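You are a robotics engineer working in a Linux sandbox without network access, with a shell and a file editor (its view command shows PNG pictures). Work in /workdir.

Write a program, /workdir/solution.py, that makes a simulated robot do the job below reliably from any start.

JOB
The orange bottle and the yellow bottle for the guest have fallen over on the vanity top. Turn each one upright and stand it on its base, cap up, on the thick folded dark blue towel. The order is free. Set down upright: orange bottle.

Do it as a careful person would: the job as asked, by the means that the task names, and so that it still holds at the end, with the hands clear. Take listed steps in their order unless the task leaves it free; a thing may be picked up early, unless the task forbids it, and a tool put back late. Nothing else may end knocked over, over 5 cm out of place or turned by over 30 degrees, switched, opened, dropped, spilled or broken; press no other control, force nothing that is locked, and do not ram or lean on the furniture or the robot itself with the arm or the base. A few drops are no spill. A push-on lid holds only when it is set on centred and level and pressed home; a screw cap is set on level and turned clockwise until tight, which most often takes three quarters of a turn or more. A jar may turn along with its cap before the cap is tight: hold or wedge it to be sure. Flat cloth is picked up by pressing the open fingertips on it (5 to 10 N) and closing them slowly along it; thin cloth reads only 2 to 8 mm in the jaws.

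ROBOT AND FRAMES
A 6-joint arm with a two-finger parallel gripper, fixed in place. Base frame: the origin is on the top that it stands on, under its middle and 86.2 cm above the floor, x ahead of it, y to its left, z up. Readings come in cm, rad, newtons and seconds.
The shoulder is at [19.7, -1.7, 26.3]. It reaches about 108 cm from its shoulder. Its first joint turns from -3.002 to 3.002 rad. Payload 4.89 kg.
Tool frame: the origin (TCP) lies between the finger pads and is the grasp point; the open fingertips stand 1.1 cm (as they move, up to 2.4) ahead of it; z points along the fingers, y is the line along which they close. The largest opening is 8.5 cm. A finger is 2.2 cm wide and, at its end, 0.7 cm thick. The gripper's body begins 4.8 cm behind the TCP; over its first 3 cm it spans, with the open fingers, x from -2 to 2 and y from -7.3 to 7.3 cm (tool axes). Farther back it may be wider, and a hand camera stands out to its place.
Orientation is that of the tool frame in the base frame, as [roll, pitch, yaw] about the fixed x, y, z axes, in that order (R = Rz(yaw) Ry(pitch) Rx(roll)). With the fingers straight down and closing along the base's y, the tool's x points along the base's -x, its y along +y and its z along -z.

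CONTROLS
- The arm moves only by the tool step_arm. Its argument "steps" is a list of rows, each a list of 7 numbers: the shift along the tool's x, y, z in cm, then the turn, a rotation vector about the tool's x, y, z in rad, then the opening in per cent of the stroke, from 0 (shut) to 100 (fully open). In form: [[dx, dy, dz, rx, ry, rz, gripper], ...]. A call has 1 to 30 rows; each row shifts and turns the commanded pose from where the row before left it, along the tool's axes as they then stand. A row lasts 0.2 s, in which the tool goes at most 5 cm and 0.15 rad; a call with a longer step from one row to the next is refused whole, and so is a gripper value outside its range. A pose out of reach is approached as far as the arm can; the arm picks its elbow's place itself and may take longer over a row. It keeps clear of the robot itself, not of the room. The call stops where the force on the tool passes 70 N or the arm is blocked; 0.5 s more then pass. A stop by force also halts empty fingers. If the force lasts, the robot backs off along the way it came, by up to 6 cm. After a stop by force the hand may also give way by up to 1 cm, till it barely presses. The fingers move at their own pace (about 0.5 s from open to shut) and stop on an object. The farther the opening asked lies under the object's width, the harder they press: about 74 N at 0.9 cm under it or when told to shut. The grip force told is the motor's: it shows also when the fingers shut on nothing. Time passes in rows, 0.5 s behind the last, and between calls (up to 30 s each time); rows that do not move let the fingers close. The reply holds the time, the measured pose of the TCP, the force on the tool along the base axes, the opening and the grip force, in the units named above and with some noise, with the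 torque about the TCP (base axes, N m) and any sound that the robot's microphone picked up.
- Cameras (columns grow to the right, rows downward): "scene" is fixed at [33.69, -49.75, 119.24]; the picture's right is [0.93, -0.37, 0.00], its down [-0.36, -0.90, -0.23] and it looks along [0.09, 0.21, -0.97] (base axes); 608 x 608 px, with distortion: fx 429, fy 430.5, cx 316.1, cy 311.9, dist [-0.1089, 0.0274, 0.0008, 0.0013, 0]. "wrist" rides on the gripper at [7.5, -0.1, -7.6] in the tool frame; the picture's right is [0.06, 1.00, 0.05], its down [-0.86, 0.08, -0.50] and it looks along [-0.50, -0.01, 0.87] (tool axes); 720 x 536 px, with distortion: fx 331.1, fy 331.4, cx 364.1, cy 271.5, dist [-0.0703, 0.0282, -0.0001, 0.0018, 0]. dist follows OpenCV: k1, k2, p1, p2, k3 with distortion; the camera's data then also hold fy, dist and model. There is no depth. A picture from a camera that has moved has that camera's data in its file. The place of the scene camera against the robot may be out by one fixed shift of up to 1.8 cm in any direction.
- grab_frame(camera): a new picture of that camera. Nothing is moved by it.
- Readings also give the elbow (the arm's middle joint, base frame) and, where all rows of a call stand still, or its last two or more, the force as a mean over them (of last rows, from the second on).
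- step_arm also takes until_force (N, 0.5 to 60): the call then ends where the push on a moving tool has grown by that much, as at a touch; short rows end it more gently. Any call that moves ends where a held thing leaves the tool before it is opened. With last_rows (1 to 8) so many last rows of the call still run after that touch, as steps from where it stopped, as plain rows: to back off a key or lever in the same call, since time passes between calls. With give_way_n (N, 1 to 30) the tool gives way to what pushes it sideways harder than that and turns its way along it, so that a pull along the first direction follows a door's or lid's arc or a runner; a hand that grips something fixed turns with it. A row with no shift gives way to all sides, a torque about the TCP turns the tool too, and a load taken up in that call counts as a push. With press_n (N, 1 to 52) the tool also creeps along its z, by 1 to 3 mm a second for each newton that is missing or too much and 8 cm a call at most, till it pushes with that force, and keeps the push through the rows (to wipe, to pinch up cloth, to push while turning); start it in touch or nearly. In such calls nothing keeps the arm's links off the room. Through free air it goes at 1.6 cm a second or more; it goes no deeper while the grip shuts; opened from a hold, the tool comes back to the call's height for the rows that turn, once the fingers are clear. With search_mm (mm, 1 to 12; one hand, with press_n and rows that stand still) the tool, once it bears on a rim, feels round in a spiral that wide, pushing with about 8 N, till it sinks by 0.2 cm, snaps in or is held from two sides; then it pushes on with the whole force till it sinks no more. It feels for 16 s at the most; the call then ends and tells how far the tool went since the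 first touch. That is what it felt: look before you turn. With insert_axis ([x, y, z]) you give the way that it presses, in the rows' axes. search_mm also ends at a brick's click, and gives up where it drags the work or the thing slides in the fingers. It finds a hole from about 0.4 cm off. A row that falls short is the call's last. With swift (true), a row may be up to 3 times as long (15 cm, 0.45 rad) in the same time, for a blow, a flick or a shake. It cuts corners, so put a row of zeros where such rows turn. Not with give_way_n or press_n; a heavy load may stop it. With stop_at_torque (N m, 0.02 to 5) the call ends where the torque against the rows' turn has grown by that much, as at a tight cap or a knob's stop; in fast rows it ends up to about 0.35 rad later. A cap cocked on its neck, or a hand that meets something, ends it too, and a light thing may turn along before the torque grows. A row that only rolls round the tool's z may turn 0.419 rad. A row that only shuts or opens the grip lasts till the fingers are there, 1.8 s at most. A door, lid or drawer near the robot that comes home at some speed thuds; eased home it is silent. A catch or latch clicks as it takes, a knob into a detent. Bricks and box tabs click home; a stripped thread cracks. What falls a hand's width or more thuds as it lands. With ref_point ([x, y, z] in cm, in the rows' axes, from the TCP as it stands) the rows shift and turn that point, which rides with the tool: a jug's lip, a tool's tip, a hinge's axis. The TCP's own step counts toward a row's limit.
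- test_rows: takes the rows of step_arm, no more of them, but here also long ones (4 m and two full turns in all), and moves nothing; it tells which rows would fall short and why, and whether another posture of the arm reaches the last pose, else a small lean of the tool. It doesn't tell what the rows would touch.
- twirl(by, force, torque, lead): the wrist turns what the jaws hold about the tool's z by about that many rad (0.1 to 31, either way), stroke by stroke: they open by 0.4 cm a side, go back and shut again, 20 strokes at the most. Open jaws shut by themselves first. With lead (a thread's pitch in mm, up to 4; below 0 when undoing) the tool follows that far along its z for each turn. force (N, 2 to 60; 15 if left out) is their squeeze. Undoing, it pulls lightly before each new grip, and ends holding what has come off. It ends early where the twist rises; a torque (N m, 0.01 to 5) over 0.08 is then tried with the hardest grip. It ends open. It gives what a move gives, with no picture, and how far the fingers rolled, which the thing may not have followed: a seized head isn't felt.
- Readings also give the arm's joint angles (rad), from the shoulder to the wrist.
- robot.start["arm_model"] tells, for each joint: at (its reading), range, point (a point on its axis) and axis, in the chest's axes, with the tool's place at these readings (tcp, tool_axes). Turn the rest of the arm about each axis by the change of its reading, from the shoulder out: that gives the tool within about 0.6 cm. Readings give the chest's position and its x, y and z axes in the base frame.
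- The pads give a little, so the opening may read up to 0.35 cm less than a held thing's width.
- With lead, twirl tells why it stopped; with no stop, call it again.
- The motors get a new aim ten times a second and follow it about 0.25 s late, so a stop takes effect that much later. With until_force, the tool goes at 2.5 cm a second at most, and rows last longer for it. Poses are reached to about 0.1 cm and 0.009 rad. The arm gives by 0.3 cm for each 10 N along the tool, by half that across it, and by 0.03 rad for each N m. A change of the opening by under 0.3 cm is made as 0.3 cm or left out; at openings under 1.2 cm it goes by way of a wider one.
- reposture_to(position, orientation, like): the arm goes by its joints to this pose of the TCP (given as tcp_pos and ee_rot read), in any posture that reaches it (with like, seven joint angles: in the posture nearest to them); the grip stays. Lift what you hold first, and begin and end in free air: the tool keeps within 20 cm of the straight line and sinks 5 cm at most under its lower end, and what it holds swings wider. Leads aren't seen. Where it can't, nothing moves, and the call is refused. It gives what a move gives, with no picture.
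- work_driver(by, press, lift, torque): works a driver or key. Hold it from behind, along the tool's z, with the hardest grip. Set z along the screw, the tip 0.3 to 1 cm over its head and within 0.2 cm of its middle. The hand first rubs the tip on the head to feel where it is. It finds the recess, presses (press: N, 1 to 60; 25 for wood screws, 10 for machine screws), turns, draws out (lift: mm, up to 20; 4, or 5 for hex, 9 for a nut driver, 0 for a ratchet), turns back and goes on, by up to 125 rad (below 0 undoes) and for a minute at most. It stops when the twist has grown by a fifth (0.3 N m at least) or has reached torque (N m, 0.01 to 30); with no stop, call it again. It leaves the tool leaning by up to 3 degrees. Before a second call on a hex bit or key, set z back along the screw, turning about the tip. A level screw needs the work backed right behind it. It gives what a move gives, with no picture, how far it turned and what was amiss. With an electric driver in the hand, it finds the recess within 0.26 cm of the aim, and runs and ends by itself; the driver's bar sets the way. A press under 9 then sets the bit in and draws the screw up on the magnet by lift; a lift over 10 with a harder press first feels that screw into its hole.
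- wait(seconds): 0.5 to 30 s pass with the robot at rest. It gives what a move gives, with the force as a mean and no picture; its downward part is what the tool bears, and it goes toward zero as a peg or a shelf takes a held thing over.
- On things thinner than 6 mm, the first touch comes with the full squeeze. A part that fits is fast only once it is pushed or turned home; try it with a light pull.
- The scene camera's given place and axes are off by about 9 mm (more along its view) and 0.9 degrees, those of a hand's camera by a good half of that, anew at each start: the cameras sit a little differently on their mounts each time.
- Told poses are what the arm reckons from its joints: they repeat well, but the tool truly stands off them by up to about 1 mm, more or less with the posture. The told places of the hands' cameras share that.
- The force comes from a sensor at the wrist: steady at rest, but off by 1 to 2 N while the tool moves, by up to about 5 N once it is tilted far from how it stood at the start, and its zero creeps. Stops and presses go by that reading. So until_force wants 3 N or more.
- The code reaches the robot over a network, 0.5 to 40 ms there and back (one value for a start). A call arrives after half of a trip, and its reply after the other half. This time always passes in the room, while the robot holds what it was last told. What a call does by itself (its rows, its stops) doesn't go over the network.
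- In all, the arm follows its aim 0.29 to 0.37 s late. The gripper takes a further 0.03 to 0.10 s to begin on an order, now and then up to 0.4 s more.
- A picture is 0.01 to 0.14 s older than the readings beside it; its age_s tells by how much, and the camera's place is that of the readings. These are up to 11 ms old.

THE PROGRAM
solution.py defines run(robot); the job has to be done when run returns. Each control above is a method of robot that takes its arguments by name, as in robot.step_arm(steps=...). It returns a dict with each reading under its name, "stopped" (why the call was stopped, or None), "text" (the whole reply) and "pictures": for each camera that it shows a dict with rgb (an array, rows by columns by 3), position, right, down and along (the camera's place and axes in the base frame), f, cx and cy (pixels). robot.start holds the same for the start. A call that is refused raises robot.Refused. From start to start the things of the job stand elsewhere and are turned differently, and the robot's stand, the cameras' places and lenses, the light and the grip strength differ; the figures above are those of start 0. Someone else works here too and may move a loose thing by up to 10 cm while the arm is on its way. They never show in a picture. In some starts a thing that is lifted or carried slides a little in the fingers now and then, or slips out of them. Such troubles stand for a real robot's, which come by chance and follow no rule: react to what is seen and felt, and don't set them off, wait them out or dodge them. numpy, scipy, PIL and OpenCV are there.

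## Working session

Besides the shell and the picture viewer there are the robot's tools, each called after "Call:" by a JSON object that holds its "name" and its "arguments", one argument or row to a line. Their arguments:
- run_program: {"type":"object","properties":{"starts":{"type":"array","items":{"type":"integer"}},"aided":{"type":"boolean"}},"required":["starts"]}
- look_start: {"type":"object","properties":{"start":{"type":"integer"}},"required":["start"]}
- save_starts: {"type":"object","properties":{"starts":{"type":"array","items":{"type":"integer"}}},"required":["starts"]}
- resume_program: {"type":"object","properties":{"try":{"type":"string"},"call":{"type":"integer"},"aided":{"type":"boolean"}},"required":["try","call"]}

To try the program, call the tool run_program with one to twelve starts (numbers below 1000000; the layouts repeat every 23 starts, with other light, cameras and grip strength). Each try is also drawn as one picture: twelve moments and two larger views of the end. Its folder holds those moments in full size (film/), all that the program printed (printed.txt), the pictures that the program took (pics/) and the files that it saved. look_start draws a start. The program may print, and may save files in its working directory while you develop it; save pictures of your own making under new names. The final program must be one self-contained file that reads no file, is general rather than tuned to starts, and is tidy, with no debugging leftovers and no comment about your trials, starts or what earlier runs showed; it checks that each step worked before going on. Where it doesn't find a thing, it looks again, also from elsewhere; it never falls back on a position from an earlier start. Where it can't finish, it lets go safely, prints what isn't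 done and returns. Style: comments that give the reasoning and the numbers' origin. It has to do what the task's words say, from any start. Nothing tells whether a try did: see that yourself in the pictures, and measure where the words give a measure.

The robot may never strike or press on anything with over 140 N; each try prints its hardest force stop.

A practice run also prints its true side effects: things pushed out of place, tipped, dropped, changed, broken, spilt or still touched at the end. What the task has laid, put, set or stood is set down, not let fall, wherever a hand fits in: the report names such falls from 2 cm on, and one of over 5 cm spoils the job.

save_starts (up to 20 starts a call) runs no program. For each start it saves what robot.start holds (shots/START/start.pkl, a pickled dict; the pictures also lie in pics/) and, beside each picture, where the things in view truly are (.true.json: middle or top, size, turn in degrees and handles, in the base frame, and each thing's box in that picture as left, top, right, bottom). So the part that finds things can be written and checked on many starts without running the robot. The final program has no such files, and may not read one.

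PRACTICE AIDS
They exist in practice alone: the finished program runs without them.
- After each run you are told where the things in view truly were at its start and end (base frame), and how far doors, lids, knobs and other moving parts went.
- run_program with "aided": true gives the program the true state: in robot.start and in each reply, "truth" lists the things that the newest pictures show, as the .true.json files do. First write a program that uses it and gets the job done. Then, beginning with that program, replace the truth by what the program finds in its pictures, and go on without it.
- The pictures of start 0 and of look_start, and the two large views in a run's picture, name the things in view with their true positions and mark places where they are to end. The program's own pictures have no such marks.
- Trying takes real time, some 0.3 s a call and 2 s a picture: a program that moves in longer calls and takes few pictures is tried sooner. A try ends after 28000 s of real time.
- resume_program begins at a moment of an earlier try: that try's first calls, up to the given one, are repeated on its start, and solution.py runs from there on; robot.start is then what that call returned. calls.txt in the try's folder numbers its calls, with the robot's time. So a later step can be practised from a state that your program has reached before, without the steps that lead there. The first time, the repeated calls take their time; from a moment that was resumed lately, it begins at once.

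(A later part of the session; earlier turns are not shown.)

```bash
cd /workdir && cat src/e_plan.py src/f_arm.py
```

```text
# ---------------------------------------------------------------- planning

STAND_OFF = 8.0  # the hand comes and goes along its z by this much, which frees the fingers from a bottle
LIFT = 4.0  # a bottle goes straight up by this much before it is carried off
HOVER = 6.5  # and arrives this far over its place, which allows for a slide of 4 cm in the fingers
SINK = 2.6  # how far a bottle sinks into the towel by its weight, as measured by touch
LEAN = 5 * DEG  # the first bottle is stood with this much lean, so that it can only settle against the second
NUDGE = 0.3  # the second is then tipped toward it by this much at the shoulder, so that they share the lean


@dataclass
class Grip:
    cost: float
    take: Pose  # the tool's pose for gripping
    hold: Pose  # the tool's pose in the bottle's frame once the jaws have squared it
    width: float


def roomy(width):
    """The opening at which the fingers pass a bottle of this width freely."""
    return min(OPEN, width + 3.0)


def strain(q):
    """A cost for joints near the end of their range, which would leave no room for corrections."""
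    spare = np.minimum(q - JOINT_LOW, JOINT_HIGH - q)
    return (np.maximum(1 - spare / 0.3, 0) ** 2).sum(1)


def pose_costs(room, stages, bottle=None):
    """For alternatives that each pass through these stages (poses, opening, hold): their cost, infinite if out of reach."""
    joints = [joints_for(poses, 0.04) for poses, _, _ in stages]
    sound = np.all([np.abs(q - joints[0]).max(1) < 1.0 for q in joints], axis=0)
    costs = np.full(len(sound), np.inf)
    if sound.any():
        costs[sound] = np.max([room.crowding(q[sound], width, bottle, hold) + strain(q[sound])
                               for q, (_, width, hold) in zip(joints, stages)], axis=0)
    return costs


def watch_pose(room, eye, target, twist=0.0):
    """A tool pose from which the hand camera sees the target, as near to this eye and twist as it can be."""
    easy = room.at([50, 18, 55])
    poses, costs = [], []
    for pull, more in itertools.product(np.linspace(0, 1, 15), (0, 0.4, -0.4, 0.8, -0.8)):
        place = eye + pull * (easy - eye)
        out = unit(level(place - HUB))
        R = turn(turn_between(-UP, unit(target - place))) @ axes_from(-UP, turn(UP * (twist + more)) @ np.cross(UP, out))
        poses.append(Pose(place, R @ turn([-8 * DEG, 0, 0])))  # aimed low, as the fingers hide the picture's foot
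        costs.append(2 * pull + 0.5 * abs(more))
    tools = Pose.join(poses) @ room.camera.inverse()
    return tools[np.argmin(costs + 3 * pose_costs(room, [(tools, OPEN, None)]))]


def holds_for(bottle, face, tilt, height, short, camera):
    """The tool's poses in a bottle's frame, for arrays of these choices.

    The hand comes from one of the four sides (0 and 2: it then grips the flat
    faces), tilted toward the cap, at a height on the bottle, stopping a little
    short of its axis, with the camera toward the cap (1) or the foot (-1).
    """
    toward, cos, sin = heading(face * 90 * DEG), np.cos(tilt)[:, None], np.sin(tilt)[:, None]
    z, x = -cos * toward - sin * UP, camera[:, None] * (cos * UP - sin * toward)
    return Pose(np.outer(height * bottle.length, UP) + short[:, None] * toward, np.stack([x, np.cross(z, x), z], -1))


def palm_gaps(bottle, holds):
    """For tool poses in a bottle's frame, its gap to the palm, which is 4 wide and begins 4.8 behind the TCP."""
    points = holds.inverse().apply(bottle.shape.rings[:, ::12].reshape(-1, 3) * bottle.length)
    return np.where(np.abs(points[..., 0]) < 2, points[..., 2], np.inf).min(-1) + 4.8


def grips_for(room, bottle, faces=(0, 1, 2, 3)):
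    """The best few ways to grip a bottle by its body, as it lies or stands."""
    lying = bottle.lean > 45 * DEG
    frame = bottle.pose
    if lying:  # a slight roll is left to the jaws, so that both fingertips stay off the table
        up = frame.R.T @ UP
        roll = (np.arctan2(up[1], up[0]) + 45 * DEG) % (90 * DEG) - 45 * DEG
        frame = frame @ Pose(np.zeros(3), turn(UP * np.clip(roll, -12 * DEG, 12 * DEG)))
    # A lying bottle that is too wide for the jaws is taken by its neck.
    heights = (0.42, 0.48, 0.54, 0.6, 0.68, 0.92) if lying else (0.56, 0.62, 0.67, 0.72)
    face, tilt, height, short, camera = grid_of(faces, np.arange(0, 56, 5) * DEG, heights,
                                                np.arange(-0.8, 1.7, 0.4), (1, -1)).reshape(-1, 5).T
    holds = holds_for(bottle, face, tilt, height, short, camera)
    broad = face % 2 == 1
    widths = np.where(broad, *bottle.widths(height * bottle.length))
    palm = palm_gaps(bottle, holds)
    rest = ball_gaps(placed(holds, hand_balls(room.camera, OPEN)[FINGER_BALLS + PALM_BALLS:]), bottle.balls())
    lens = ball_gaps(placed(holds, np.array([[*room.camera.p, 0]])), bottle.balls())
    costs = tightness(rest, 1.0) + tightness(lens, NEAREST + 1.5) + 2 * np.maximum(widths - 7.0, 0)
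    if lying:  # near its centre of mass
        costs += 12 * (height - 0.42) ** 2 + 3 * broad * (height - 0.4) + 0.2 * short ** 2 + tightness(palm, 1.3)
    else:  # by its flat faces, high enough to hang plumb, deep in the hand, and so that the camera sees past the cap
        costs += 30 * (height - 0.67) ** 2 + broad + 0.12 * (short + 0.8) ** 2 + 0.5 * (camera < 0) + 2 * tilt ** 2
    usable = np.nonzero((palm > 0.4) & (rest > 0.2) & (widths < OPEN - 0.35))[0]

    # Where the wrist cannot meet the bottle squarely, the hand comes askew and the jaws turn the bottle.
    k, skew = (a.ravel() for a in np.meshgrid(usable, np.array([0, 6, -6, 12, -12, 24, -24, 36, -36]) * DEG))
    square = frame @ holds[k]
    takes = Pose(square.p, turn(np.outer(skew, UP)) @ square.R)
    costs = costs[k] + (1 + broad[k]) * (np.abs(skew) / (14 * DEG if lying else 22 * DEG)) ** 1.5
    tips = (takes.p + finger_tip(widths[k])[:, None] * takes.R[:, :, 2])[:, 2]
    tips -= 1.1 * np.abs(takes.R[:, 2, 0]) + (widths[k] / 2 + 0.7) * np.abs(takes.R[:, 2, 1])
    costs += tightness(tips - room.table, 0.7)
    sound = (costs < 6) & (takes.R[:, 2, 2] < (-0.5 if lying else 0.1))
    k, takes, costs = k[sound], takes[sound], costs[sound]
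    if not len(k):
        return []
    costs += pose_costs(room, [(poses, OPEN, None) for poses in
                               (takes, takes.backed(STAND_OFF), takes.shifted(LIFT * UP))], bottle)
    grips = {}
    for i in np.argsort(costs)[:np.isfinite(costs).sum()]:
        kind = face[k[i]], round(tilt[k[i]] / DEG) // 10, camera[k[i]]
        if kind not in grips and len(grips) < 10:
            grips[kind] = Grip(costs[i], takes[i], holds[k[i]], widths[k[i]])
    return list(grips.values())


def arrival(tools):
    """Where the hand ends its way with a bottle that it is to set down at these tool poses: higher, and a little short."""
    return tools.shifted((SINK + HOVER) * UP - 4 * unit(level(tools.R[..., 2])))


def stand_costs(room, bottle, grip, stands):
    """What it costs to bring the gripped bottle to each of these standing poses, and to leave it there."""
    tools = stands @ grip.hold
    return pose_costs(room, [(tools.shifted(-UP), roomy(grip.width), None), (arrival(tools), grip.width, grip.hold),
                             (tools.backed(STAND_OFF), roomy(grip.width), None)], bottle)


def plate_costs(room, bottle, stands):
    """A cost for standing a bottle close to the robot's plate, which may reach out over the towel."""
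    return 3 * tightness(box_gaps(placed(stands, bottle.balls()), *room.STAND[0]) - 0.5, 1.5)


def ranked(room, bottle, options):
    """From (grip, standing poses, further costs), the (cost, grip, standing pose) within reach, the best first."""
    plans = []
    for grip, stands, costs in options:
        costs = costs + grip.cost + stand_costs(room, bottle, grip, stands) + plate_costs(room, bottle, stands)
        order = np.argsort(costs)[:np.isfinite(costs).sum()]
        sectors = np.arctan2(stands.R[order, 1, 0], stands.R[order, 0, 0]) // (20 * DEG)  # the best for each heading
        plans += [(costs[k], grip, stands[k]) for k in order[np.unique(sectors, return_index=True)[1]]]
    return sorted(plans, key=lambda plan: plan[0])


def plans_for_top(room, bottle, grips):
    """Ways to stand a bottle on the bare top nearby, turned so that it can then be taken by its flat faces."""
    spots, free = room.bare[:, :3], room.bare[:, 3]
    spot_costs = 2 * tightness(free - 3.5, 6.5) + 0.01 * np.linalg.norm(level(spots - bottle.on_axis(0.42)), axis=1)
    spot_costs += 0.03 * np.maximum(np.abs(np.linalg.norm(level(spots - HUB), axis=1) - 55) - 15, 0)  # easy reach
    spot_costs += tightness(-room.towel.inside(spots) - 4, 4.0)
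    for other in room.bottles.values():
        spot_costs += (other.shape is not bottle.shape) * tightness(np.linalg.norm(level(spots - other.middle), axis=1) - 10, 6.0)
    chosen = []
    for k in np.argsort(spot_costs):
        if len(chosen) < 8 and np.all(np.linalg.norm(spots[chosen] - spots[k], axis=1) > 5):
            chosen.append(k)
    yaws = turn(np.outer(np.arange(0, 360, 12) * DEG, UP))
    stands = Pose.join([Pose(spots[chosen, None], yaws)])
    next_holds = holds_for(bottle, *grid_of((0, 2), [5 * DEG], [0.67], [-0.8], [1]).reshape(-1, 5).T)
    next_costs = np.min([pose_costs(room, [(stands @ hold, OPEN, None), ((stands @ hold).backed(STAND_OFF), OPEN, None)],
                                    bottle) for hold in next_holds], axis=0)
    return ranked(room, bottle, [(grip, stands, np.repeat(spot_costs[chosen], len(yaws)) + next_costs) for grip in grips])


def facing(grip, ways):
    """The axes of an upright bottle for which the gripping hand is on the side of each of these headings."""
    return turn(np.outer(ways - np.arctan2(*-grip.hold.R[1::-1, 2]), UP))


def leaning_side(bottle):
    """The level direction of the flat face toward which a standing bottle leans."""
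    side = unit(level(bottle.pose.R[:, 1]))
    return side if side @ bottle.axis > 0 else -side


def plans_for_second(room, bottle, first):
    """Ways to stand a bottle with its narrow edge under the first one's lean, the hand on its far side."""
    side = leaning_side(first)
    askew = np.arange(-24, 25, 8) * DEG
    options = []
    for grip in grips_for(room, bottle, (0, 2)):
        stands = Pose.join([beside(first, bottle, R) for R in facing(grip, np.arctan2(side[1], side[0]) + askew)])
        options.append((grip, stands, (askew / (25 * DEG)) ** 2 + tightness(room.towel.inside(stands.p) - 3, 2.0)))
    return [plan for plan in ranked(room, bottle, options) if room.towel.inside(plan[2].p) > 2.5]


def plans_for_first(room, bottle, second):
    """Ways to stand the first bottle on the towel, leaning toward a place to which the second can be brought."""
    grips, second_grips = grips_for(room, bottle, (0, 2)), grips_for(room, second, (0, 2))
    if not second_grips:
        return []
    towel = room.towel
    u, v, slant = grid_of(np.arange(-5, 6) * towel.half[0] / 8.5, np.arange(-4, 5) * towel.half[1] / 6,
                          np.arange(0, 360, 11.25) * DEG).reshape(-1, 3).T
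    way = slant + turn_vector(towel.pose.R)[2]
    feet = towel.pose.apply(np.column_stack([u, v, -SINK + 0 * u]))
    apart = (0.12 * bottle.length + 0.2 * second.length + 1) * heading(way)  # half a thickness, half a width, the lean
    middles, second_feet = feet + apart / 2, feet + apart
    leaning = turn(LEAN * np.cross(UP, heading(way)))
    costs = 3 * tightness(towel.inside(feet) - 3, 5.0) + 3 * tightness(towel.inside(second_feet) - 3, 5.0)
    # The towel bears the pair most evenly across its middle, on a diagonal.
    costs += 3 * np.cos(2 * slant) ** 2 + 0.2 * np.linalg.norm(level(middles - towel.pose.p), axis=1)
    costs += plate_costs(room, second, Pose(second_feet, turn(np.outer(way, UP))))
    costs += 0.03 * np.maximum(5 - room.local(middles + 25 * heading(way))[:, 1], 0)  # not to topple off the top
    for dent in room.dents:  # where it did not stand well before
        costs += tightness(np.linalg.norm(level(feet - dent), axis=1), 4.0)
    crosswise = Pose(feet, leaning @ turn(np.outer(way + 90 * DEG, UP)))
    best = np.argsort(costs + plate_costs(room, bottle, crosswise))[:500]
    way, feet, second_feet, leaning, costs = (a[best] for a in (way, feet, second_feet, leaning, costs))
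    then = copy.copy(room)
    then.bottles = {}
    costs += np.min([grip.cost + stand_costs(then, second, grip, Pose(second_feet, facing(grip, way)))
                     for grip in second_grips], axis=0)
    return ranked(room, bottle, [(grip, Pose(feet, leaning @ facing(grip, way + hand)), costs)
                                 for grip in grips for hand in (90 * DEG, -90 * DEG)])


def beside(first, bottle, axes, rise=0.0):
    """The pose with these axes in which a bottle just clears the leaning first one, its foot higher by rise."""
    side = leaning_side(first)
    own, theirs = bottle.at(Pose(np.zeros(3), axes)).points(), first.points() - first.pose.p
    own_heights, their_heights = own[:, :, 2].mean(1) + rise, theirs[:, :, 2].mean(1)
    lid = 0.4 * (their_heights > 0.9 * first.length)  # the lid's hinge and thumb tab stand out
    distance = ((theirs @ side).max(1) + lid
                + np.interp(their_heights, own_heights, (own @ -side).max(1), left=-9, right=-9)).max()
    # Its edge is to meet the middle of the first one's shoulder.
    ring = own[len(own) // 2]
    aside = level(first.on_axis(0.6) - first.pose.p - ring[np.argmin(ring @ side)])
    # The gap closes as its foot meets the towel, which then begins to give under the first bottle.
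    gap = np.interp(rise, (0, SINK + 1, SINK + HOVER), (-0.1, 0.15, 0.8))
    return Pose(first.pose.p + rise * UP + aside + (distance + gap - aside @ side) * side, axes)


def line(start, goal, ease=np.linspace(0, 1, 21)[:, None]):
    return Pose(start.p + ease * (goal.p - start.p), start.R @ turn(ease * turn_vector(start.R.T @ goal.R)))


def reachable(path):
    """As much of a path as the arm can follow."""
    return path[np.minimum(np.arange(len(path)), np.isfinite(joints_for(path[1:])[:, 0]).cumprod().sum())]


def route(room, start, goal, width, bottle=None, hold=None):
    """The best of several arched paths between two tool poses: cost, path and its crowding; None if all would touch.

    The tool goes straight and turns either way round, or goes as the joints take it.
    """
    t = np.linspace(0, 1, 81)[:, None]
    ease = 3 * t ** 2 - 2 * t ** 3
    spare = np.minimum(0.5 * t - 0.15, 0)  # the arm may begin at the very end of its reach
    ends = joints_for(Pose.join([start, goal]), spare[[0, -1]])
    if np.isnan(ends).any():
        return None
    pointer = UP if hold is None else hold.R.T @ UP  # what is tipped no more than needed: the bottle, or the tool
    swing = turn_between(start.R @ pointer, goal.R @ pointer)
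    twist = turn_vector(start.R.T @ turn(-swing) @ goal.R) @ pointer
    ways = [Pose(start.p + ease * (goal.p - start.p), turn(ease * swing) @ start.R @ turn(ease * angle * pointer))
            for angle in (twist, twist - np.copysign(2 * np.pi, twist))]
    ways.append(poses_at(ends[0] + ease * (ends[1] - ends[0])))
    least, best = np.inf, None
    for way, arch, aside in itertools.product(ways, (0, 7, 14, 22, 32, 44), (0, 16, -16)):
        path = way.shifted(3 * t * (1 - t) * arch * UP + 3 * ease * (1 - ease) * aside * room.vanity.R[:, 1])
        q = joints_for(path, spare)
        steps = np.abs(np.diff(q, axis=0)).max(1)
        cost = 0.006 * (arch + abs(aside)) + 0.05 * steps.sum()
        if not (steps.max() < 0.25 and cost < least):
            continue
        crowding = room.crowding(q, width, bottle, hold) + tightness(path.p[:, 2] - room.table - 2.5, 3.0)
        # However tight the ends are, the path has to leave that behind within a few centimetres.
        near_ends = np.maximum(1 - cdist(path.p, path.p[[0, -1]]) / 6, 0)
        excess = (crowding - (near_ends * crowding[[0, -1]]).max(1)).max()
        cost += 2 * excess + 2 * crowding.mean() + 0.3 * strain(q).max()
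        if hold is not None:  # should the bottle slip, it is to land on the bare top, not on the floor or on a thing
            cost += 0.05 * np.maximum(10 - room.local(path.p)[:, 1], 0).mean()
            caps = placed(path @ hold.inverse(), bottle.balls())[:, -1]
            cost += 0.3 * np.clip(3 - room.within_bare(caps), 0, 5).mean()
            leans = np.arccos(np.clip((path.R @ pointer)[:, 2], -1, 1))
            cost += 3 * (leans.max() - leans[[0, -1]].max())  # tipped, it may turn in the fingers
        if cost < least and excess < 2.5:
            least, best = cost, (cost, path, crowding)
    return best


# --------------------------------------------------------------------- arm

class Trouble(Exception):
    """A step did not work out; the job goes on from a new look."""


class NoWay(Trouble):
    """The arm cannot make a move as things stand."""


class Slid(Trouble):
    """The robot stopped because the bottle moved in the fingers, which still hold it."""


def rows_along(poses, opening):
    """The rows of step_arm that lead from each of these poses to the next."""
    steps = poses[:-1].inverse() @ poses[1:]
    return np.column_stack([steps.p, turn_vector(steps.R), np.full(len(steps), opening)]).tolist()


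def paced(path, pace):
    """Poses along a path, at most pace cm (and a like turn of tool and joints) apart, closer at both ends."""
    steps = path[:-1].inverse() @ path[1:]
    turns = turn_vector(steps.R)
    joints = np.nan_to_num(np.abs(np.diff(joints_for(path), axis=0)).max(1))
    sizes = np.max([np.linalg.norm(steps.p, axis=1), 34 * np.linalg.norm(turns, axis=1), 25 * joints], axis=0)
    gone = np.concatenate([[0], np.cumsum(sizes + 1e-9)]) / pace
    rows = np.ones(int(np.ceil(gone[-1])))
    if pace > 1:
        rows = np.concatenate([[0.3, 0.65], rows[1:], [0.65, 0.3]])
    at = np.interp(np.concatenate([[0], np.cumsum(rows)]) / rows.sum() * gone[-1], gone, np.arange(len(gone)))
    k = np.minimum(at.astype(int), len(steps) - 1)
    part = (at - k)[:, None]
    return path[k] @ Pose(part * steps.p[k], turn(part * turns[k]))


class Arm:
    """The robot's controls, in poses and centimetres."""

    def __init__(self, robot):
        self.robot = robot
        self.reading = robot.start
        self.opening = 100.0  # per cent, as last asked
        self.seat = Pose(np.zeros(3), np.eye(3))
        self.told_camera = self.pose.inverse() @ self.look().told

    @property
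    def pose(self):
        return Pose(self.reading["tcp_pos"], Rotation.from_euler("xyz", self.reading["ee_rot"]).as_matrix())

    @property
    def width(self):
        return self.reading["gripper_width"]

    def look(self):
        view = View(self.robot.grab_frame(camera="wrist")["pictures"]["wrist"], self.pose, self.width)
        view.pose = view.told @ self.seat
        return view

    def overview(self):
        return View(self.robot.grab_frame(camera="scene")["pictures"]["scene"])

    def rest(self, seconds=0.5):
        """Stand still; gives the mean upward force on the tool."""
        self.reading = self.robot.wait(seconds=seconds)
        return self.reading["mean force"][2]

    def grip(self, width):
        self.opening = float(np.clip(100 * width / OPEN, 0, 100))
        self.reading = self.robot.step_arm(steps=[[0, 0, 0, 0, 0, 0, self.opening]] * 3)

    def can_follow(self, poses):
        """Whether the robot itself expects to reach these poses, one after the other."""
        poses = poses[np.unique(np.linspace(0, len(poses) - 1, 28).round().astype(int))]
        try:
            reply = self.robot.test_rows(steps=rows_along(Pose.join([self.pose, poses]), self.opening))
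        except self.robot.Refused:
            return False
        return "row" not in str(reply.get("would fall short"))

    def follow(self, path, pace, **guard):
        """Go along a path at pace cm a row; gives why the robot stopped, if it did."""
        rows = rows_along(paced(path, pace), self.opening)
        for k in range(0, len(rows), 30):
            try:
                self.reading = self.robot.step_arm(steps=rows[k:k + 30], **guard)
            except self.robot.Refused as refusal:
                return str(refusal)
            if self.reading["stopped"]:
                return self.reading["stopped"]
        return None
```

```bash
cd /workdir && sed -n 1,280p src/g_job.py
```

```text
# --------------------------------------------------------------------- job

SHAPES = (YELLOW, ORANGE)  # the broader one first: its flat face finds the surer rest against the other
PRESS = 8.0  # this much more than a bottle's weight packs the soft towel into a seat
UPRIGHT = 14 * DEG  # with more lean a bottle's weight is no longer over its foot: it has fallen
MOST_MOVES = 40  # the job takes three; the rest are for mishaps
MOST_REGRIPS = 8  # after so many, a loose hold has to do


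def other(shape):
    return YELLOW if shape is ORANGE else ORANGE


class Load:
    """The bottle in the jaws.

    slip tells how it sits there, against a square hold: slid along and across
    itself, turned between the pads, and askew to them.
    """

    def __init__(self, bottle, skew, view):
        self.bottle, self.width = bottle, view.width
        self.plumb = bottle.lean < UPRIGHT  # whether it has hung upright all the time, with nothing to turn it
        self.weight = 3.0  # a usual weight, until it has been lifted
        self.square = bottle.pose.inverse() @ view.tool
        self.hand = hand_balls(view.tool.inverse() @ view.pose, view.width)[FINGER_BALLS:]
        pixels, rays = view.rays_into_jaws()
        shown = bottle.shape.cells_at(self.square.apply(rays[:, 0]) / bottle.length) == 0
        self.pixels, self.rays = pixels[shown], rays[shown]
        # On its flat faces the jaws turn it square; on its edges they may leave some of the skew with which they met it.
        self.flat = abs(self.square.R[1, 1]) > 0.5
        slips = np.outer(np.linspace(0, 0 if self.flat else skew, 21), [0, 0, 0, 1])
        self.slip = slips[np.argmin(self.wrong(slips, view).sum(1) + 40 * np.abs(slips[:, 3]))]
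        self.trust = np.where(self.wrong(self.slip[None], view)[0] > 0, 0.3, 1.0)  # less where the model errs
        self.give = self.widths(self.slip[None])[0] - view.width

    def holds(self, slips):
        along, across, turned, skew = slips.T[..., None]
        inward = unit(level(self.square.R[:, 2]))
        return Pose(self.square.p + along * UP + across * inward,
                    turn(skew * inward) @ self.square.R @ turn(turned * [0, 1, 0]))

    @property
    def hold(self):
        """The tool's pose in the bottle's frame."""
        return self.holds(self.slip)

    @property
    def loose(self):
        """Whether it has slid out to the fingertips, or hangs by its neck, where the pads do not keep it straight."""
        along, across, turned, _ = self.slip
        return across < -1.2 or (self.bottle.lean < UPRIGHT and (along > 2.75 or abs(turned) > 6 * DEG))

    def held_by(self, tool):
        return self.bottle.at(tool @ self.hold.inverse())

    def widths(self, slips):
        """The jaws' opening for each slip; the pads are 2.2 wide."""
        shape, length, skew = self.bottle.shape, self.bottle.length, slips[:, 3]
        pad = self.holds(slips).apply(grid_of([-1, 0, 1], [0], np.linspace(-1.6, 1.6, 5)).reshape(-1, 3))
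        square = 2 * length * shape.depth(pad / length, int(self.flat)).max(1)
        return square / np.cos(skew) + 2.2 * np.abs(skew)

    def wrong(self, slips, view):
        """For each slip and pixel, how far the picture denies it. Dark pixels tell nothing of the colour."""
        shape, length = self.bottle.shape, self.bottle.length
        coloured = view.sample(view.colour(shape.colour), self.pixels) > 0.5
        lit = np.interp(view.sample(view.balanced().max(2), self.pixels), (0.08, 0.2), (0, 1))
        looks = np.array([shape.meets_colour(hold.apply(self.rays) / length) for hold in self.holds(slips)])
        return (looks != coloured) * np.maximum(coloured, lit)

    def costs(self, slips, view):
        """How badly each slip explains picture and opening; a change has to explain the more, the larger it is."""
        change = slips - self.slip
        costs = self.wrong(slips, view) @ self.trust
        costs += 25 * np.maximum(np.abs(self.widths(slips) - self.give - view.width) - 0.05, 0)
        costs += 20 * np.maximum(-ball_gaps(placed(self.holds(slips), self.hand), self.bottle.balls()) - 0.3, 0)
        costs += 3 * change.any(1) + np.abs(change) @ [0.7, 2, 80 if self.plumb else 28, 300 if self.flat else 60]
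        return costs + 4 * np.maximum(-change[:, 0], 0)  # it hardly ever slides up

    def track(self, view):
        """Find the slip that fits this view: many random ones, the best of which are varied ever less."""
        random = np.random.default_rng(0)
        slips = self.slip + random.normal(0, [0, 0.8, 0.06 if self.plumb else 0.25, 0.02], (500, 4))
        slips[:, 0] = random.random(500) ** 2 * (self.bottle.length - self.square.p[2])
        for spread in (1, 0.8, 0.6, 0.4, 0.3, 0.2):
            slips[-1] = self.slip
            slips = np.repeat(slips[np.argsort(self.costs(slips, view))[:15]], 12, 0)
            noise = random.normal(0, spread, slips.shape) * [0.5, 0.5, 0.07, 0.04]
            noise[::12] = 0
            slips += noise * (random.random(slips.shape) < 0.6)
        self.slip = slips[self.costs(slips, view).argmin()]


class Job:
    def __init__(self, robot):
        self.arm = Arm(robot)
        self.room = Room(self.arm.overview(), self.arm.told_camera)
        self.calibrated = False
        self.sights = {}  # for each shape, the views in which it was last found
        self.missed = {}  # for each shape that a look did not find, the bottle as it was expected
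        self.blocked = []  # tool poses at which the hand met something
        self.load = None
        self.regrips = 0

    # Moving and looking

    def go(self, path, pace, **guard):
        """Follow a path, at whose end the hand has to arrive."""
        stopped = self.arm.follow(path, pace, **guard)
        distance, angle = self.arm.pose.off(path[-1])
        if stopped or distance > 1.0 or angle > 4 * DEG:
            self.check_grip()
            if self.load and "left the tool" in str(stopped):
                raise Slid("the bottle slid in the fingers")
            self.blocked.append(self.arm.pose)
            raise Trouble(f"the hand ended {distance:.1f} cm short of its goal ({stopped or 'not stopped'})")

    def slide(self, goal, pace, **guard):
        self.go(line(self.arm.pose, goal), pace, **guard)

    def travel(self, goal):
        """Go round everything to a pose: briskly through free air, slowly and feeling where it gets tight."""
        load = (self.load.bottle, self.load.hold) if self.load else ()
        found = route(self.room, self.arm.pose, goal, self.arm.width, *load)
        if not found:
            raise Trouble("there is no clear way for the hand")
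        _, path, crowding = found
        if load:
            self.load.plumb &= max(self.load.held_by(tool).lean for tool in path) < UPRIGHT
        tight = ndimage.maximum_filter1d(crowding, 5)[1:] > 0.3
        cuts = [0, *np.nonzero(np.diff(tight))[0] + 1, len(tight)]
        for begin, end in zip(cuts, cuts[1:]):
            if tight[begin]:
                self.go(path[begin:end + 1], 1.0, until_force=15)
            else:
                self.go(path[begin:end + 1], 3.0 if load else 4.5)
        self.arm.rest()

    def watch(self, eye, target, twist=0.0):
        with contextlib.suppress(Trouble):  # a picture from as far as the hand got will do
            self.travel(watch_pose(self.room, eye, target, twist))
        return self.arm.look()

    def survey(self, offset):
        """Look over the whole top within reach, and map it."""
        room, arm = self.room, self.arm
        # The camera zigzags, so that no straight edge runs along all of its steps, and the hand twists.
        zigzag = np.array([0, -7, 7, 0, -7, 7, 0, -7, 7, -1]) + offset
        twists = (0.8, 0.5, 0.1, -0.3, -0.6, -0.6, -0.3, 0.1, 0.3, 0.0)
        stops = [([26 + 58 * part, 12 + 12 * part + aside, 52], [14 + 84 * part, 24 + 8 * part, 10 * part], twist)
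                 for part, aside, twist in zip(np.linspace(0, 1, len(zigzag)), zigzag, twists)]
        views = [self.watch(room.at(eye), room.at(target), twist) for eye, target, twist in reversed(stops)]
        if not self.calibrated:
            arm.seat, self.calibrated = calibrate(views), True
            room.camera = arm.told_camera @ arm.seat
            for view in views:
                view.pose = view.told @ arm.seat
        room.take_in(surface_points(views))
        self.study(views, (-8, 122), (-6, room.MIRROR))

    def look_round(self, place):
        """Look at what is near a place, from four sides."""
        target = level(place) + UP * np.clip(place[2], 8, 16)
        sides = np.arctan2(*(place - HUB)[1::-1]) + np.array([-125, -45, 45, 125]) * DEG
        eyes = target + 22 * heading(sides) + 30 * UP
        if np.linalg.norm(eyes[-1] - self.arm.pose.p) < np.linalg.norm(eyes[0] - self.arm.pose.p):
            eyes = eyes[::-1]
        views = [self.watch(eye, target) for eye in eyes]
        x, y, _ = self.room.local(place)
        self.study(views, (x - 26, x + 26), (max(y - 26, -6), min(y + 26, self.room.MIRROR)))

    def study(self, views, along, across):
        """Find bottles and towel in this part of the top; a bottle that was there and is not found counts as missing."""
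        room = self.room

        def cells(step, heights):
            return room.at(grid_of(np.arange(*along, step), np.arange(*across, step), room.table + np.array(heights)))

        def covered(place, margin):
            x, y, _ = room.local(place)
            return along[0] + margin < x < along[1] - margin and across[0] < y < across[1] - margin

        for shape in SHAPES:
            if shape not in room.bottles or covered(room.bottles[shape].middle, 8):
                known = self.missed[shape] = room.bottles.pop(shape, self.missed.get(shape))
                bottle = known and known.confirmed(room.sights_of(known, views))
                if not bottle:
                    unhidden = [view.without(room.bottles.values(), shape.colour) for view in views]
                    bottle = find_bottle(shape, unhidden, cells(1.5, np.arange(1, 32, 1.5)), known and known.length)
                if bottle:
                    room.bottles[shape], self.sights[shape] = bottle, room.sights_of(bottle, views)
        views = [view.without(room.bottles.values()) for view in views]
        if room.towel is None or covered(room.towel.pose.p, 16):
            towel = find_towel(views, cells(0.5, [Towel.THICKNESS / 2])[:, :, 0])
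            # Bottles and their shadows may hide much of it, so it has moved only if it shows outside its old place.
            if towel and not (room.towel and room.towel.covers(towel)):
                room.towel = towel
        room.map()
        room.map_bare(views, cells(0.5, [0.0])[:, :, 0])

    def stands(self, shape):
        """Whether this bottle was last seen upright on the towel."""
        bottle, towel = self.room.bottles.get(shape), self.room.towel
        return bool(bottle and towel and bottle.lean < UPRIGHT and towel.inside(bottle.pose.p) > 1.5
                    and bottle.pose.p[2] < towel.pose.p[2] + 1)

    # Taking a bottle

    def choose(self, bottle, plans):
        """The best of these grips and standing poses for which the robot confirms the whole way."""
        def cost(plan):
            offsets = [pose.off(met) for pose in (plan[1].take, plan[2] @ plan[1].hold) for met in self.blocked]
            return plan[0] + 0.7 * sum(distance < STAND_OFF and angle < 8 * DEG for distance, angle in offsets)

        least, best = np.inf, None
        for plan in sorted(plans, key=cost)[:80]:
            if cost(plan) > least:
                break
            _, grip, stand = plan
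            down = stand @ grip.hold
            there = route(self.room, self.arm.pose, grip.take.backed(STAND_OFF), OPEN)
            carry = route(self.room, grip.take.shifted(LIFT * UP), arrival(down), grip.width, bottle, grip.hold)
            if there and carry and cost(plan) + carry[0] < least and self.arm.can_follow(Pose.join(
                    [there[1][10::10], grip.take, carry[1][::5], down.shifted(-UP), down.backed(STAND_OFF)])):
                least, best = cost(plan) + carry[0], (grip, stand)
        if best is None:
            raise NoWay(f"no way was found to move the {bottle.shape.colour} bottle")
        return best

    def confirm(self, bottle):
        """The bottle as a new, close picture and the earlier ones show it; it has to be where it was."""
        view = self.arm.look()
        views = [view] + self.sights[bottle.shape]
        seen = bottle.fitted(views, NEAR)
        if seen.gap_to(bottle) > 2.0 or seen.match([view]) < FAIR_MATCH:
            raise Trouble(f"the {bottle.shape.colour} bottle is not where it was")
        self.room.bottles[bottle.shape], self.sights[bottle.shape] = seen, views
        return seen

    def take(self, bottle, grip):
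        """Grip the bottle and lift it."""
        arm = self.arm
        self.travel(grip.take.backed(STAND_OFF))
        seen = self.confirm(bottle)
        change = seen.pose @ bottle.pose.inverse()
        place = change.apply(grip.take.p)
        place[2] = max(place[2], min(grip.take.p[2] - 0.2, self.room.table + 3))
        take = Pose(place, turn(UP * turn_vector(change.R)) @ grip.take.R)
        before = take.backed(STAND_OFF - 1)
        self.go(Pose.join([line(arm.pose, before), line(before, take)]), 0.5, until_force=7)
        empty = arm.rest()
        load = self.load = self.close_on(seen)
        with contextlib.suppress(Slid):
            self.slide(take.shifted(LIFT * UP), 1.2)
        load.weight = max(empty - arm.rest(), 1.5)  # the sensor is good to about 1 N
        self.check_hold()
        self.check_firm(take if self.room.on_top(seen) else None)

    def close_on(self, bottle):
        """Shut the jaws on a bottle, which they centre and turn square."""
        arm = self.arm
        arm.grip(0)
        tool, pose = arm.pose, bottle.pose
        if bottle.lean < 3 * DEG:  # it stands on a flat foot, straighter than pictures can tell
            pose = Pose(bottle.middle - 0.5 * bottle.length * UP, axes_from(UP, pose.R[:, 0]))
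        height = pose.inverse().apply(tool.p)[2]
        across = pose.R.T @ tool.R[:, 1]
        k = np.abs(across[:2]).argmax()
        width = bottle.widths(height)[k]
        if not -0.8 < arm.width - width < 1.2:  # it reads wider while the bottle sits askew
            raise Trouble(f"the jaws shut to {arm.width:.1f} cm on a bottle of {width:.1f} cm")
        squaring = turn_between(np.sign(across[k]) * pose.R[:, k], tool.R[:, 1])
        R = turn(squaring) @ pose.R
        gripped = tool.apply(tool.inverse().apply(pose.apply(height * UP)) * [1, 0, 1])
        skew = squaring @ R @ unit(level(R.T @ tool.R[:, 2]))
        return Load(bottle.at(Pose(gripped - height * R[:, 2], R)), skew, arm.look())
```

```bash
cd /workdir && sed -n 280,530p src/g_job.py
```

```text
    def check_grip(self):
        if self.load and self.arm.width < 0.8 * self.load.width:
            self.arm.rest()  # for the jaws to shut, if they are empty
        if self.load and self.arm.width < 0.4:
            load, self.load = self.load, None
            self.room.bottles[load.bottle.shape] = load.held_by(self.arm.pose)
            raise Trouble(f"the {load.bottle.shape.colour} bottle has slipped out of the fingers")

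    def check_hold(self):
        """Make sure that the bottle is still held, and note how it sits in the fingers."""
        self.check_grip()
        self.load.track(self.arm.look())

    def check_firm(self, put_back=None):
        """Give up a loose hold for a new one; with a tool pose, the bottle is put back there at once."""
        if self.load.loose and self.regrips < MOST_REGRIPS:
            self.regrips += 1
            if put_back is not None:
                self.lower(put_back.shifted(-UP))
                self.open_up()
            raise Trouble("the bottle slid too far in the fingers")

    # Standing it up

    def carry(self, grip, stand, over):
        """Bring the held bottle to a pose over the one in which it is to stand, however it slides in the fingers."""
        load = self.load
        allowed = max(stand_costs(self.room, load.bottle, grip, stand)[0] + 0.5, 1.0)

        def check_room():
            if stand_costs(self.room, load.bottle, load, stand)[0] > allowed:
                raise Trouble("as the bottle now sits in the fingers, the arm has no room to set it down")

        for _ in range(3):
            check_room()
            with contextlib.suppress(Slid):
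                self.travel(arrival(stand @ load.hold))
            self.check_hold()
            if self.arm.pose.off(arrival(stand @ load.hold))[0] < 4.5:
                break
        for _ in range(3):
            check_room()
            with contextlib.suppress(Slid):
                self.slide(over @ load.hold, 1.0, until_force=15)
            self.arm.rest()
            self.check_hold()
            if load.held_by(self.arm.pose).gap_to(load.bottle.at(over)) < 0.5:
                break

    def withdraw(self, bottle):
        """Draw the open hand away from a bottle."""
        self.room.bottles[bottle.shape], self.sights[bottle.shape] = bottle, []
        self.go(reachable(line(self.arm.pose, self.arm.pose.backed(STAND_OFF))), 1.2)
        self.arm.grip(OPEN)

    def lower(self, goal, pace=0.12):
        """Go toward this pose until something bears the bottle, and tell whether it does."""
        for _ in range(4):  # a jolt can stop the hand too, so a stop counts only if it comes again at once
            before = self.arm.pose
            stopped = self.arm.follow(reachable(line(before, goal)), pace, until_force=self.load.weight + 3)
            self.check_grip()
            if not stopped or self.arm.pose.off(before)[0] < 0.4:
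                break
        return bool(stopped)

    def open_up(self):
        """Let go of a bottle on something hard: a little at first, for it to settle between the fingers."""
        self.load = None
        for opening in (self.arm.width + 0.5, self.arm.width + 1.5, OPEN):
            self.arm.grip(opening)

    def set_on_top(self, grip, stand):
        """Stand the held bottle on the hard top."""
        arm, load = self.arm, self.load
        self.carry(grip, stand, stand.shifted(HOVER * UP))
        if not (self.lower(stand.shifted(1.5 * UP) @ load.hold, 0.5) or self.lower(stand.shifted(-5 * UP) @ load.hold)):
            raise Trouble("the bottle did not come down on the top")
        foot = load.held_by(arm.pose).pose
        self.open_up()
        bottle = load.bottle.at(Pose([*foot.p[:2], stand.p[2]], axes_from(UP, foot.R[:, 0])))
        self.withdraw(bottle)
        self.confirm(bottle)

    def seat(self, way_down):
        """Press the bottle into the towel along these poses, then ease off until the towel bears just its weight."""
        arm, load, room = self.arm, self.load, self.room
        free = arm.rest()
        way_down = Pose.join([way_down, way_down[-1].shifted(-5 * UP)])
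        arm.follow(Pose.join([arm.pose, way_down @ load.hold]), 0.4, until_force=load.weight + PRESS)
        push = arm.rest() - free
        self.check_hold()
        if push < 1.5 or load.held_by(arm.pose).pose.p[2] > room.towel.pose.p[2] + 1:
            self.blocked.append(arm.pose)
            raise Trouble("the bottle did not come down on the towel")
        for _ in range(8):
            if abs(push - load.weight) < 0.4:
                break
            # The push doubles with each 0.35 cm or so.
            ease = np.clip(0.5 * np.log(max(push, 0.5) / load.weight), -0.3, 0.7)
            self.slide(arm.pose.shifted(ease * UP), 0.2)
            push = arm.rest() - free

    def let_go(self, bottle, steadying, palm_step):
        """Ease fingers and palm off a seated bottle by small steps, from the pose in which they steady it.

        On the soft towel a bottle topples if it is let go at once, but it stays once it has come to rest.
        If it follows the hand instead, it is set right again.
        """
        arm, width = self.arm, max(self.arm.width, self.load.width)
        self.load = None
        away = -unit(level(steadying.R[:, 2]))
        for _ in range(4):
            arm.grip(width + 0.4)
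            arm.follow(line(arm.pose, steadying), 0.2, until_force=6)
            for wider in (0.75, 1.1):
                arm.follow(line(arm.pose, arm.pose.shifted(palm_step * away)), 0.03)
                arm.rest(1.5)
                arm.grip(width + wider)
            arm.rest(1.5)
            trace, before = bottle.traced(arm.look(), 0.8), arm.pose
            arm.grip(width + 2.1)
            arm.follow(line(before, before.shifted(0.8 * away)), 0.05)
            arm.rest(1.5)
            view = arm.look()
            # At the hand's height it has stayed, or has followed either finger, the palm, or both.
            moves = [back * away + aside * before.R[:, 1] for back in (0, 0.8) for aside in (0, 0.5, -0.5)]
            stayed, *followed = [trace.at(trace.pose.shifted(move)).match([view], 0.15) for move in moves]
            if stayed > max(followed) - 0.1:
                break
        arm.grip(roomy(width))
        self.withdraw(bottle)

    def stand_on_top(self, shape):
        bottle = self.room.bottles[shape]
        grip, stand = self.choose(bottle, plans_for_top(self.room, bottle, grips_for(self.room, bottle)))
        self.take(bottle, grip)
        self.set_on_top(grip, stand)

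    def stand_first(self, shape):
        bottle = self.room.bottles[shape]
        second = self.room.bottles.get(other(shape), bottle)
        grip, stand = self.choose(bottle, plans_for_first(self.room, bottle, second))
        self.take(bottle, grip)
        over = stand.shifted((SINK + HOVER) * UP)
        self.carry(grip, stand, over)
        self.check_firm()
        self.room.dents.append(stand.p)
        self.seat(line(over, stand))
        self.let_go(self.load.held_by(self.arm.pose), self.arm.pose, 0.0)
        self.look_round(self.room.bottles[shape].middle)

    def stand_second(self, shape):
        bottle, first = self.room.bottles[shape], self.room.bottles[other(shape)]
        grip, stand = self.choose(bottle, plans_for_second(self.room, bottle, first))
        self.take(bottle, grip)
        bottle = self.load.bottle
        way_down = Pose.join([beside(first, bottle, stand.R, rise) for rise in np.linspace(SINK + HOVER, 0, 9)])
        stand = way_down[-1]
        self.carry(grip, stand, way_down[0])
        self.check_firm()
        self.seat(way_down)
        # The palm takes the first bottle's thrust, and rights it a little, till both have settled.
        hold = grip.hold.shifted(min(self.load.hold.p[2] - grip.hold.p[2], 1.5) * UP)
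        nudge = (palm_gaps(bottle, hold) + NUDGE) * unit(level(hold.R[:, 2]))
        self.let_go(bottle.at(stand), stand @ hold.shifted(nudge), 0.15)
        self.look_round((first.middle + self.room.bottles[shape].middle) / 2)

    # Deciding what to do next

    def next_move(self):
        """The move that the bottles call for as they were last seen, and the bottle to be moved; None if there is none."""
        room = self.room
        done = [shape for shape in SHAPES if self.stands(shape)]
        left = [shape for shape in SHAPES if shape in room.bottles and shape not in done]
        if not left or room.towel is None:
            return None
        if done and room.towel.inside(room.bottles[left[0]].points()).max() > -1.0:
            return self.stand_on_top, done[0]  # alone, it would topple as the other is taken off the towel
        for shape in left:
            if room.bottles[shape].lean > UPRIGHT:
                return self.stand_on_top, shape
        if not done:
            return self.stand_first, left[0]
        first = room.bottles[done[0]]
        side = leaning_side(first)
        # With too little lean it may topple the other way; leaning sideways, it may slide off the second's edge.
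        sound = side @ first.axis > 2 * DEG and abs(np.cross(UP, side) @ first.axis) < (2.4 + 0.6 * len(room.dents)) * DEG
        if not (sound and plans_for_second(room, room.bottles[left[0]], first)):
            return self.stand_first, done[0]
        return self.stand_second, left[0]

    def put_down(self):
        """Be rid of the held bottle: stand it on the bare top, or else lower it till something bears it."""
        arm, load = self.arm, self.load
        arm.follow(reachable(line(arm.pose, arm.pose.shifted(LIFT * UP))), 0.5, until_force=15)
        grip = Grip(0.0, arm.pose, load.hold, load.width)
        for _, _, stand in plans_for_top(self.room, load.held_by(arm.pose), [grip])[::4]:
            if self.load:
                with contextlib.suppress(Trouble):
                    self.set_on_top(grip, stand)
        if self.load:
            self.lower(arm.pose.shifted((self.room.table - arm.pose.p[2]) * UP), 0.4)
            self.room.bottles[load.bottle.shape] = load.held_by(arm.pose)
            self.open_up()

    def recover(self, shape):
        """Get the hand free, and look for the bottle that it was after."""
        arm, room = self.arm, self.room
        if self.load:
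            with contextlib.suppress(Trouble):
                self.put_down()
        bottle = room.bottles[shape]
        arm.grip(OPEN)
        if np.linalg.norm(arm.pose.p - bottle.middle) < 0.6 * bottle.length:
            arm.follow(reachable(line(arm.pose, arm.pose.backed(STAND_OFF))), 1.0, until_force=15)
        self.look_round(bottle.middle)

    def do(self):
        """Work until both bottles are seen to stand on the towel; gives the last trouble met."""
        room, trouble, stuck = self.room, None, 0
        for _ in range(MOST_MOVES):
            for offset in (0.0, 6.0, -5.0):  # each further survey looks from other places
                if room.towel is None or len(room.bottles) < len(SHAPES):
                    self.survey(offset)
            step = self.next_move()
            if step is None or stuck > 2:
                break
            move, shape = step
            if stuck:  # stood elsewhere and turned, the bottle may be easier to take
                move = self.stand_on_top
            try:
                move(shape)
                stuck = 0
            except Trouble as error:
                trouble, stuck = error, stuck + 1 if isinstance(error, NoWay) else 0
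                self.recover(shape)
        return trouble


def run(robot):
    job = Job(robot)
    trouble = job.do()
    for shape in SHAPES:
        if not job.stands(shape):
            why = trouble if shape in job.room.bottles and job.room.towel else "it or the towel was not found"
            print(f"Not done: the {shape.colour} bottle was not seen to stand on the towel ({why}).")
```

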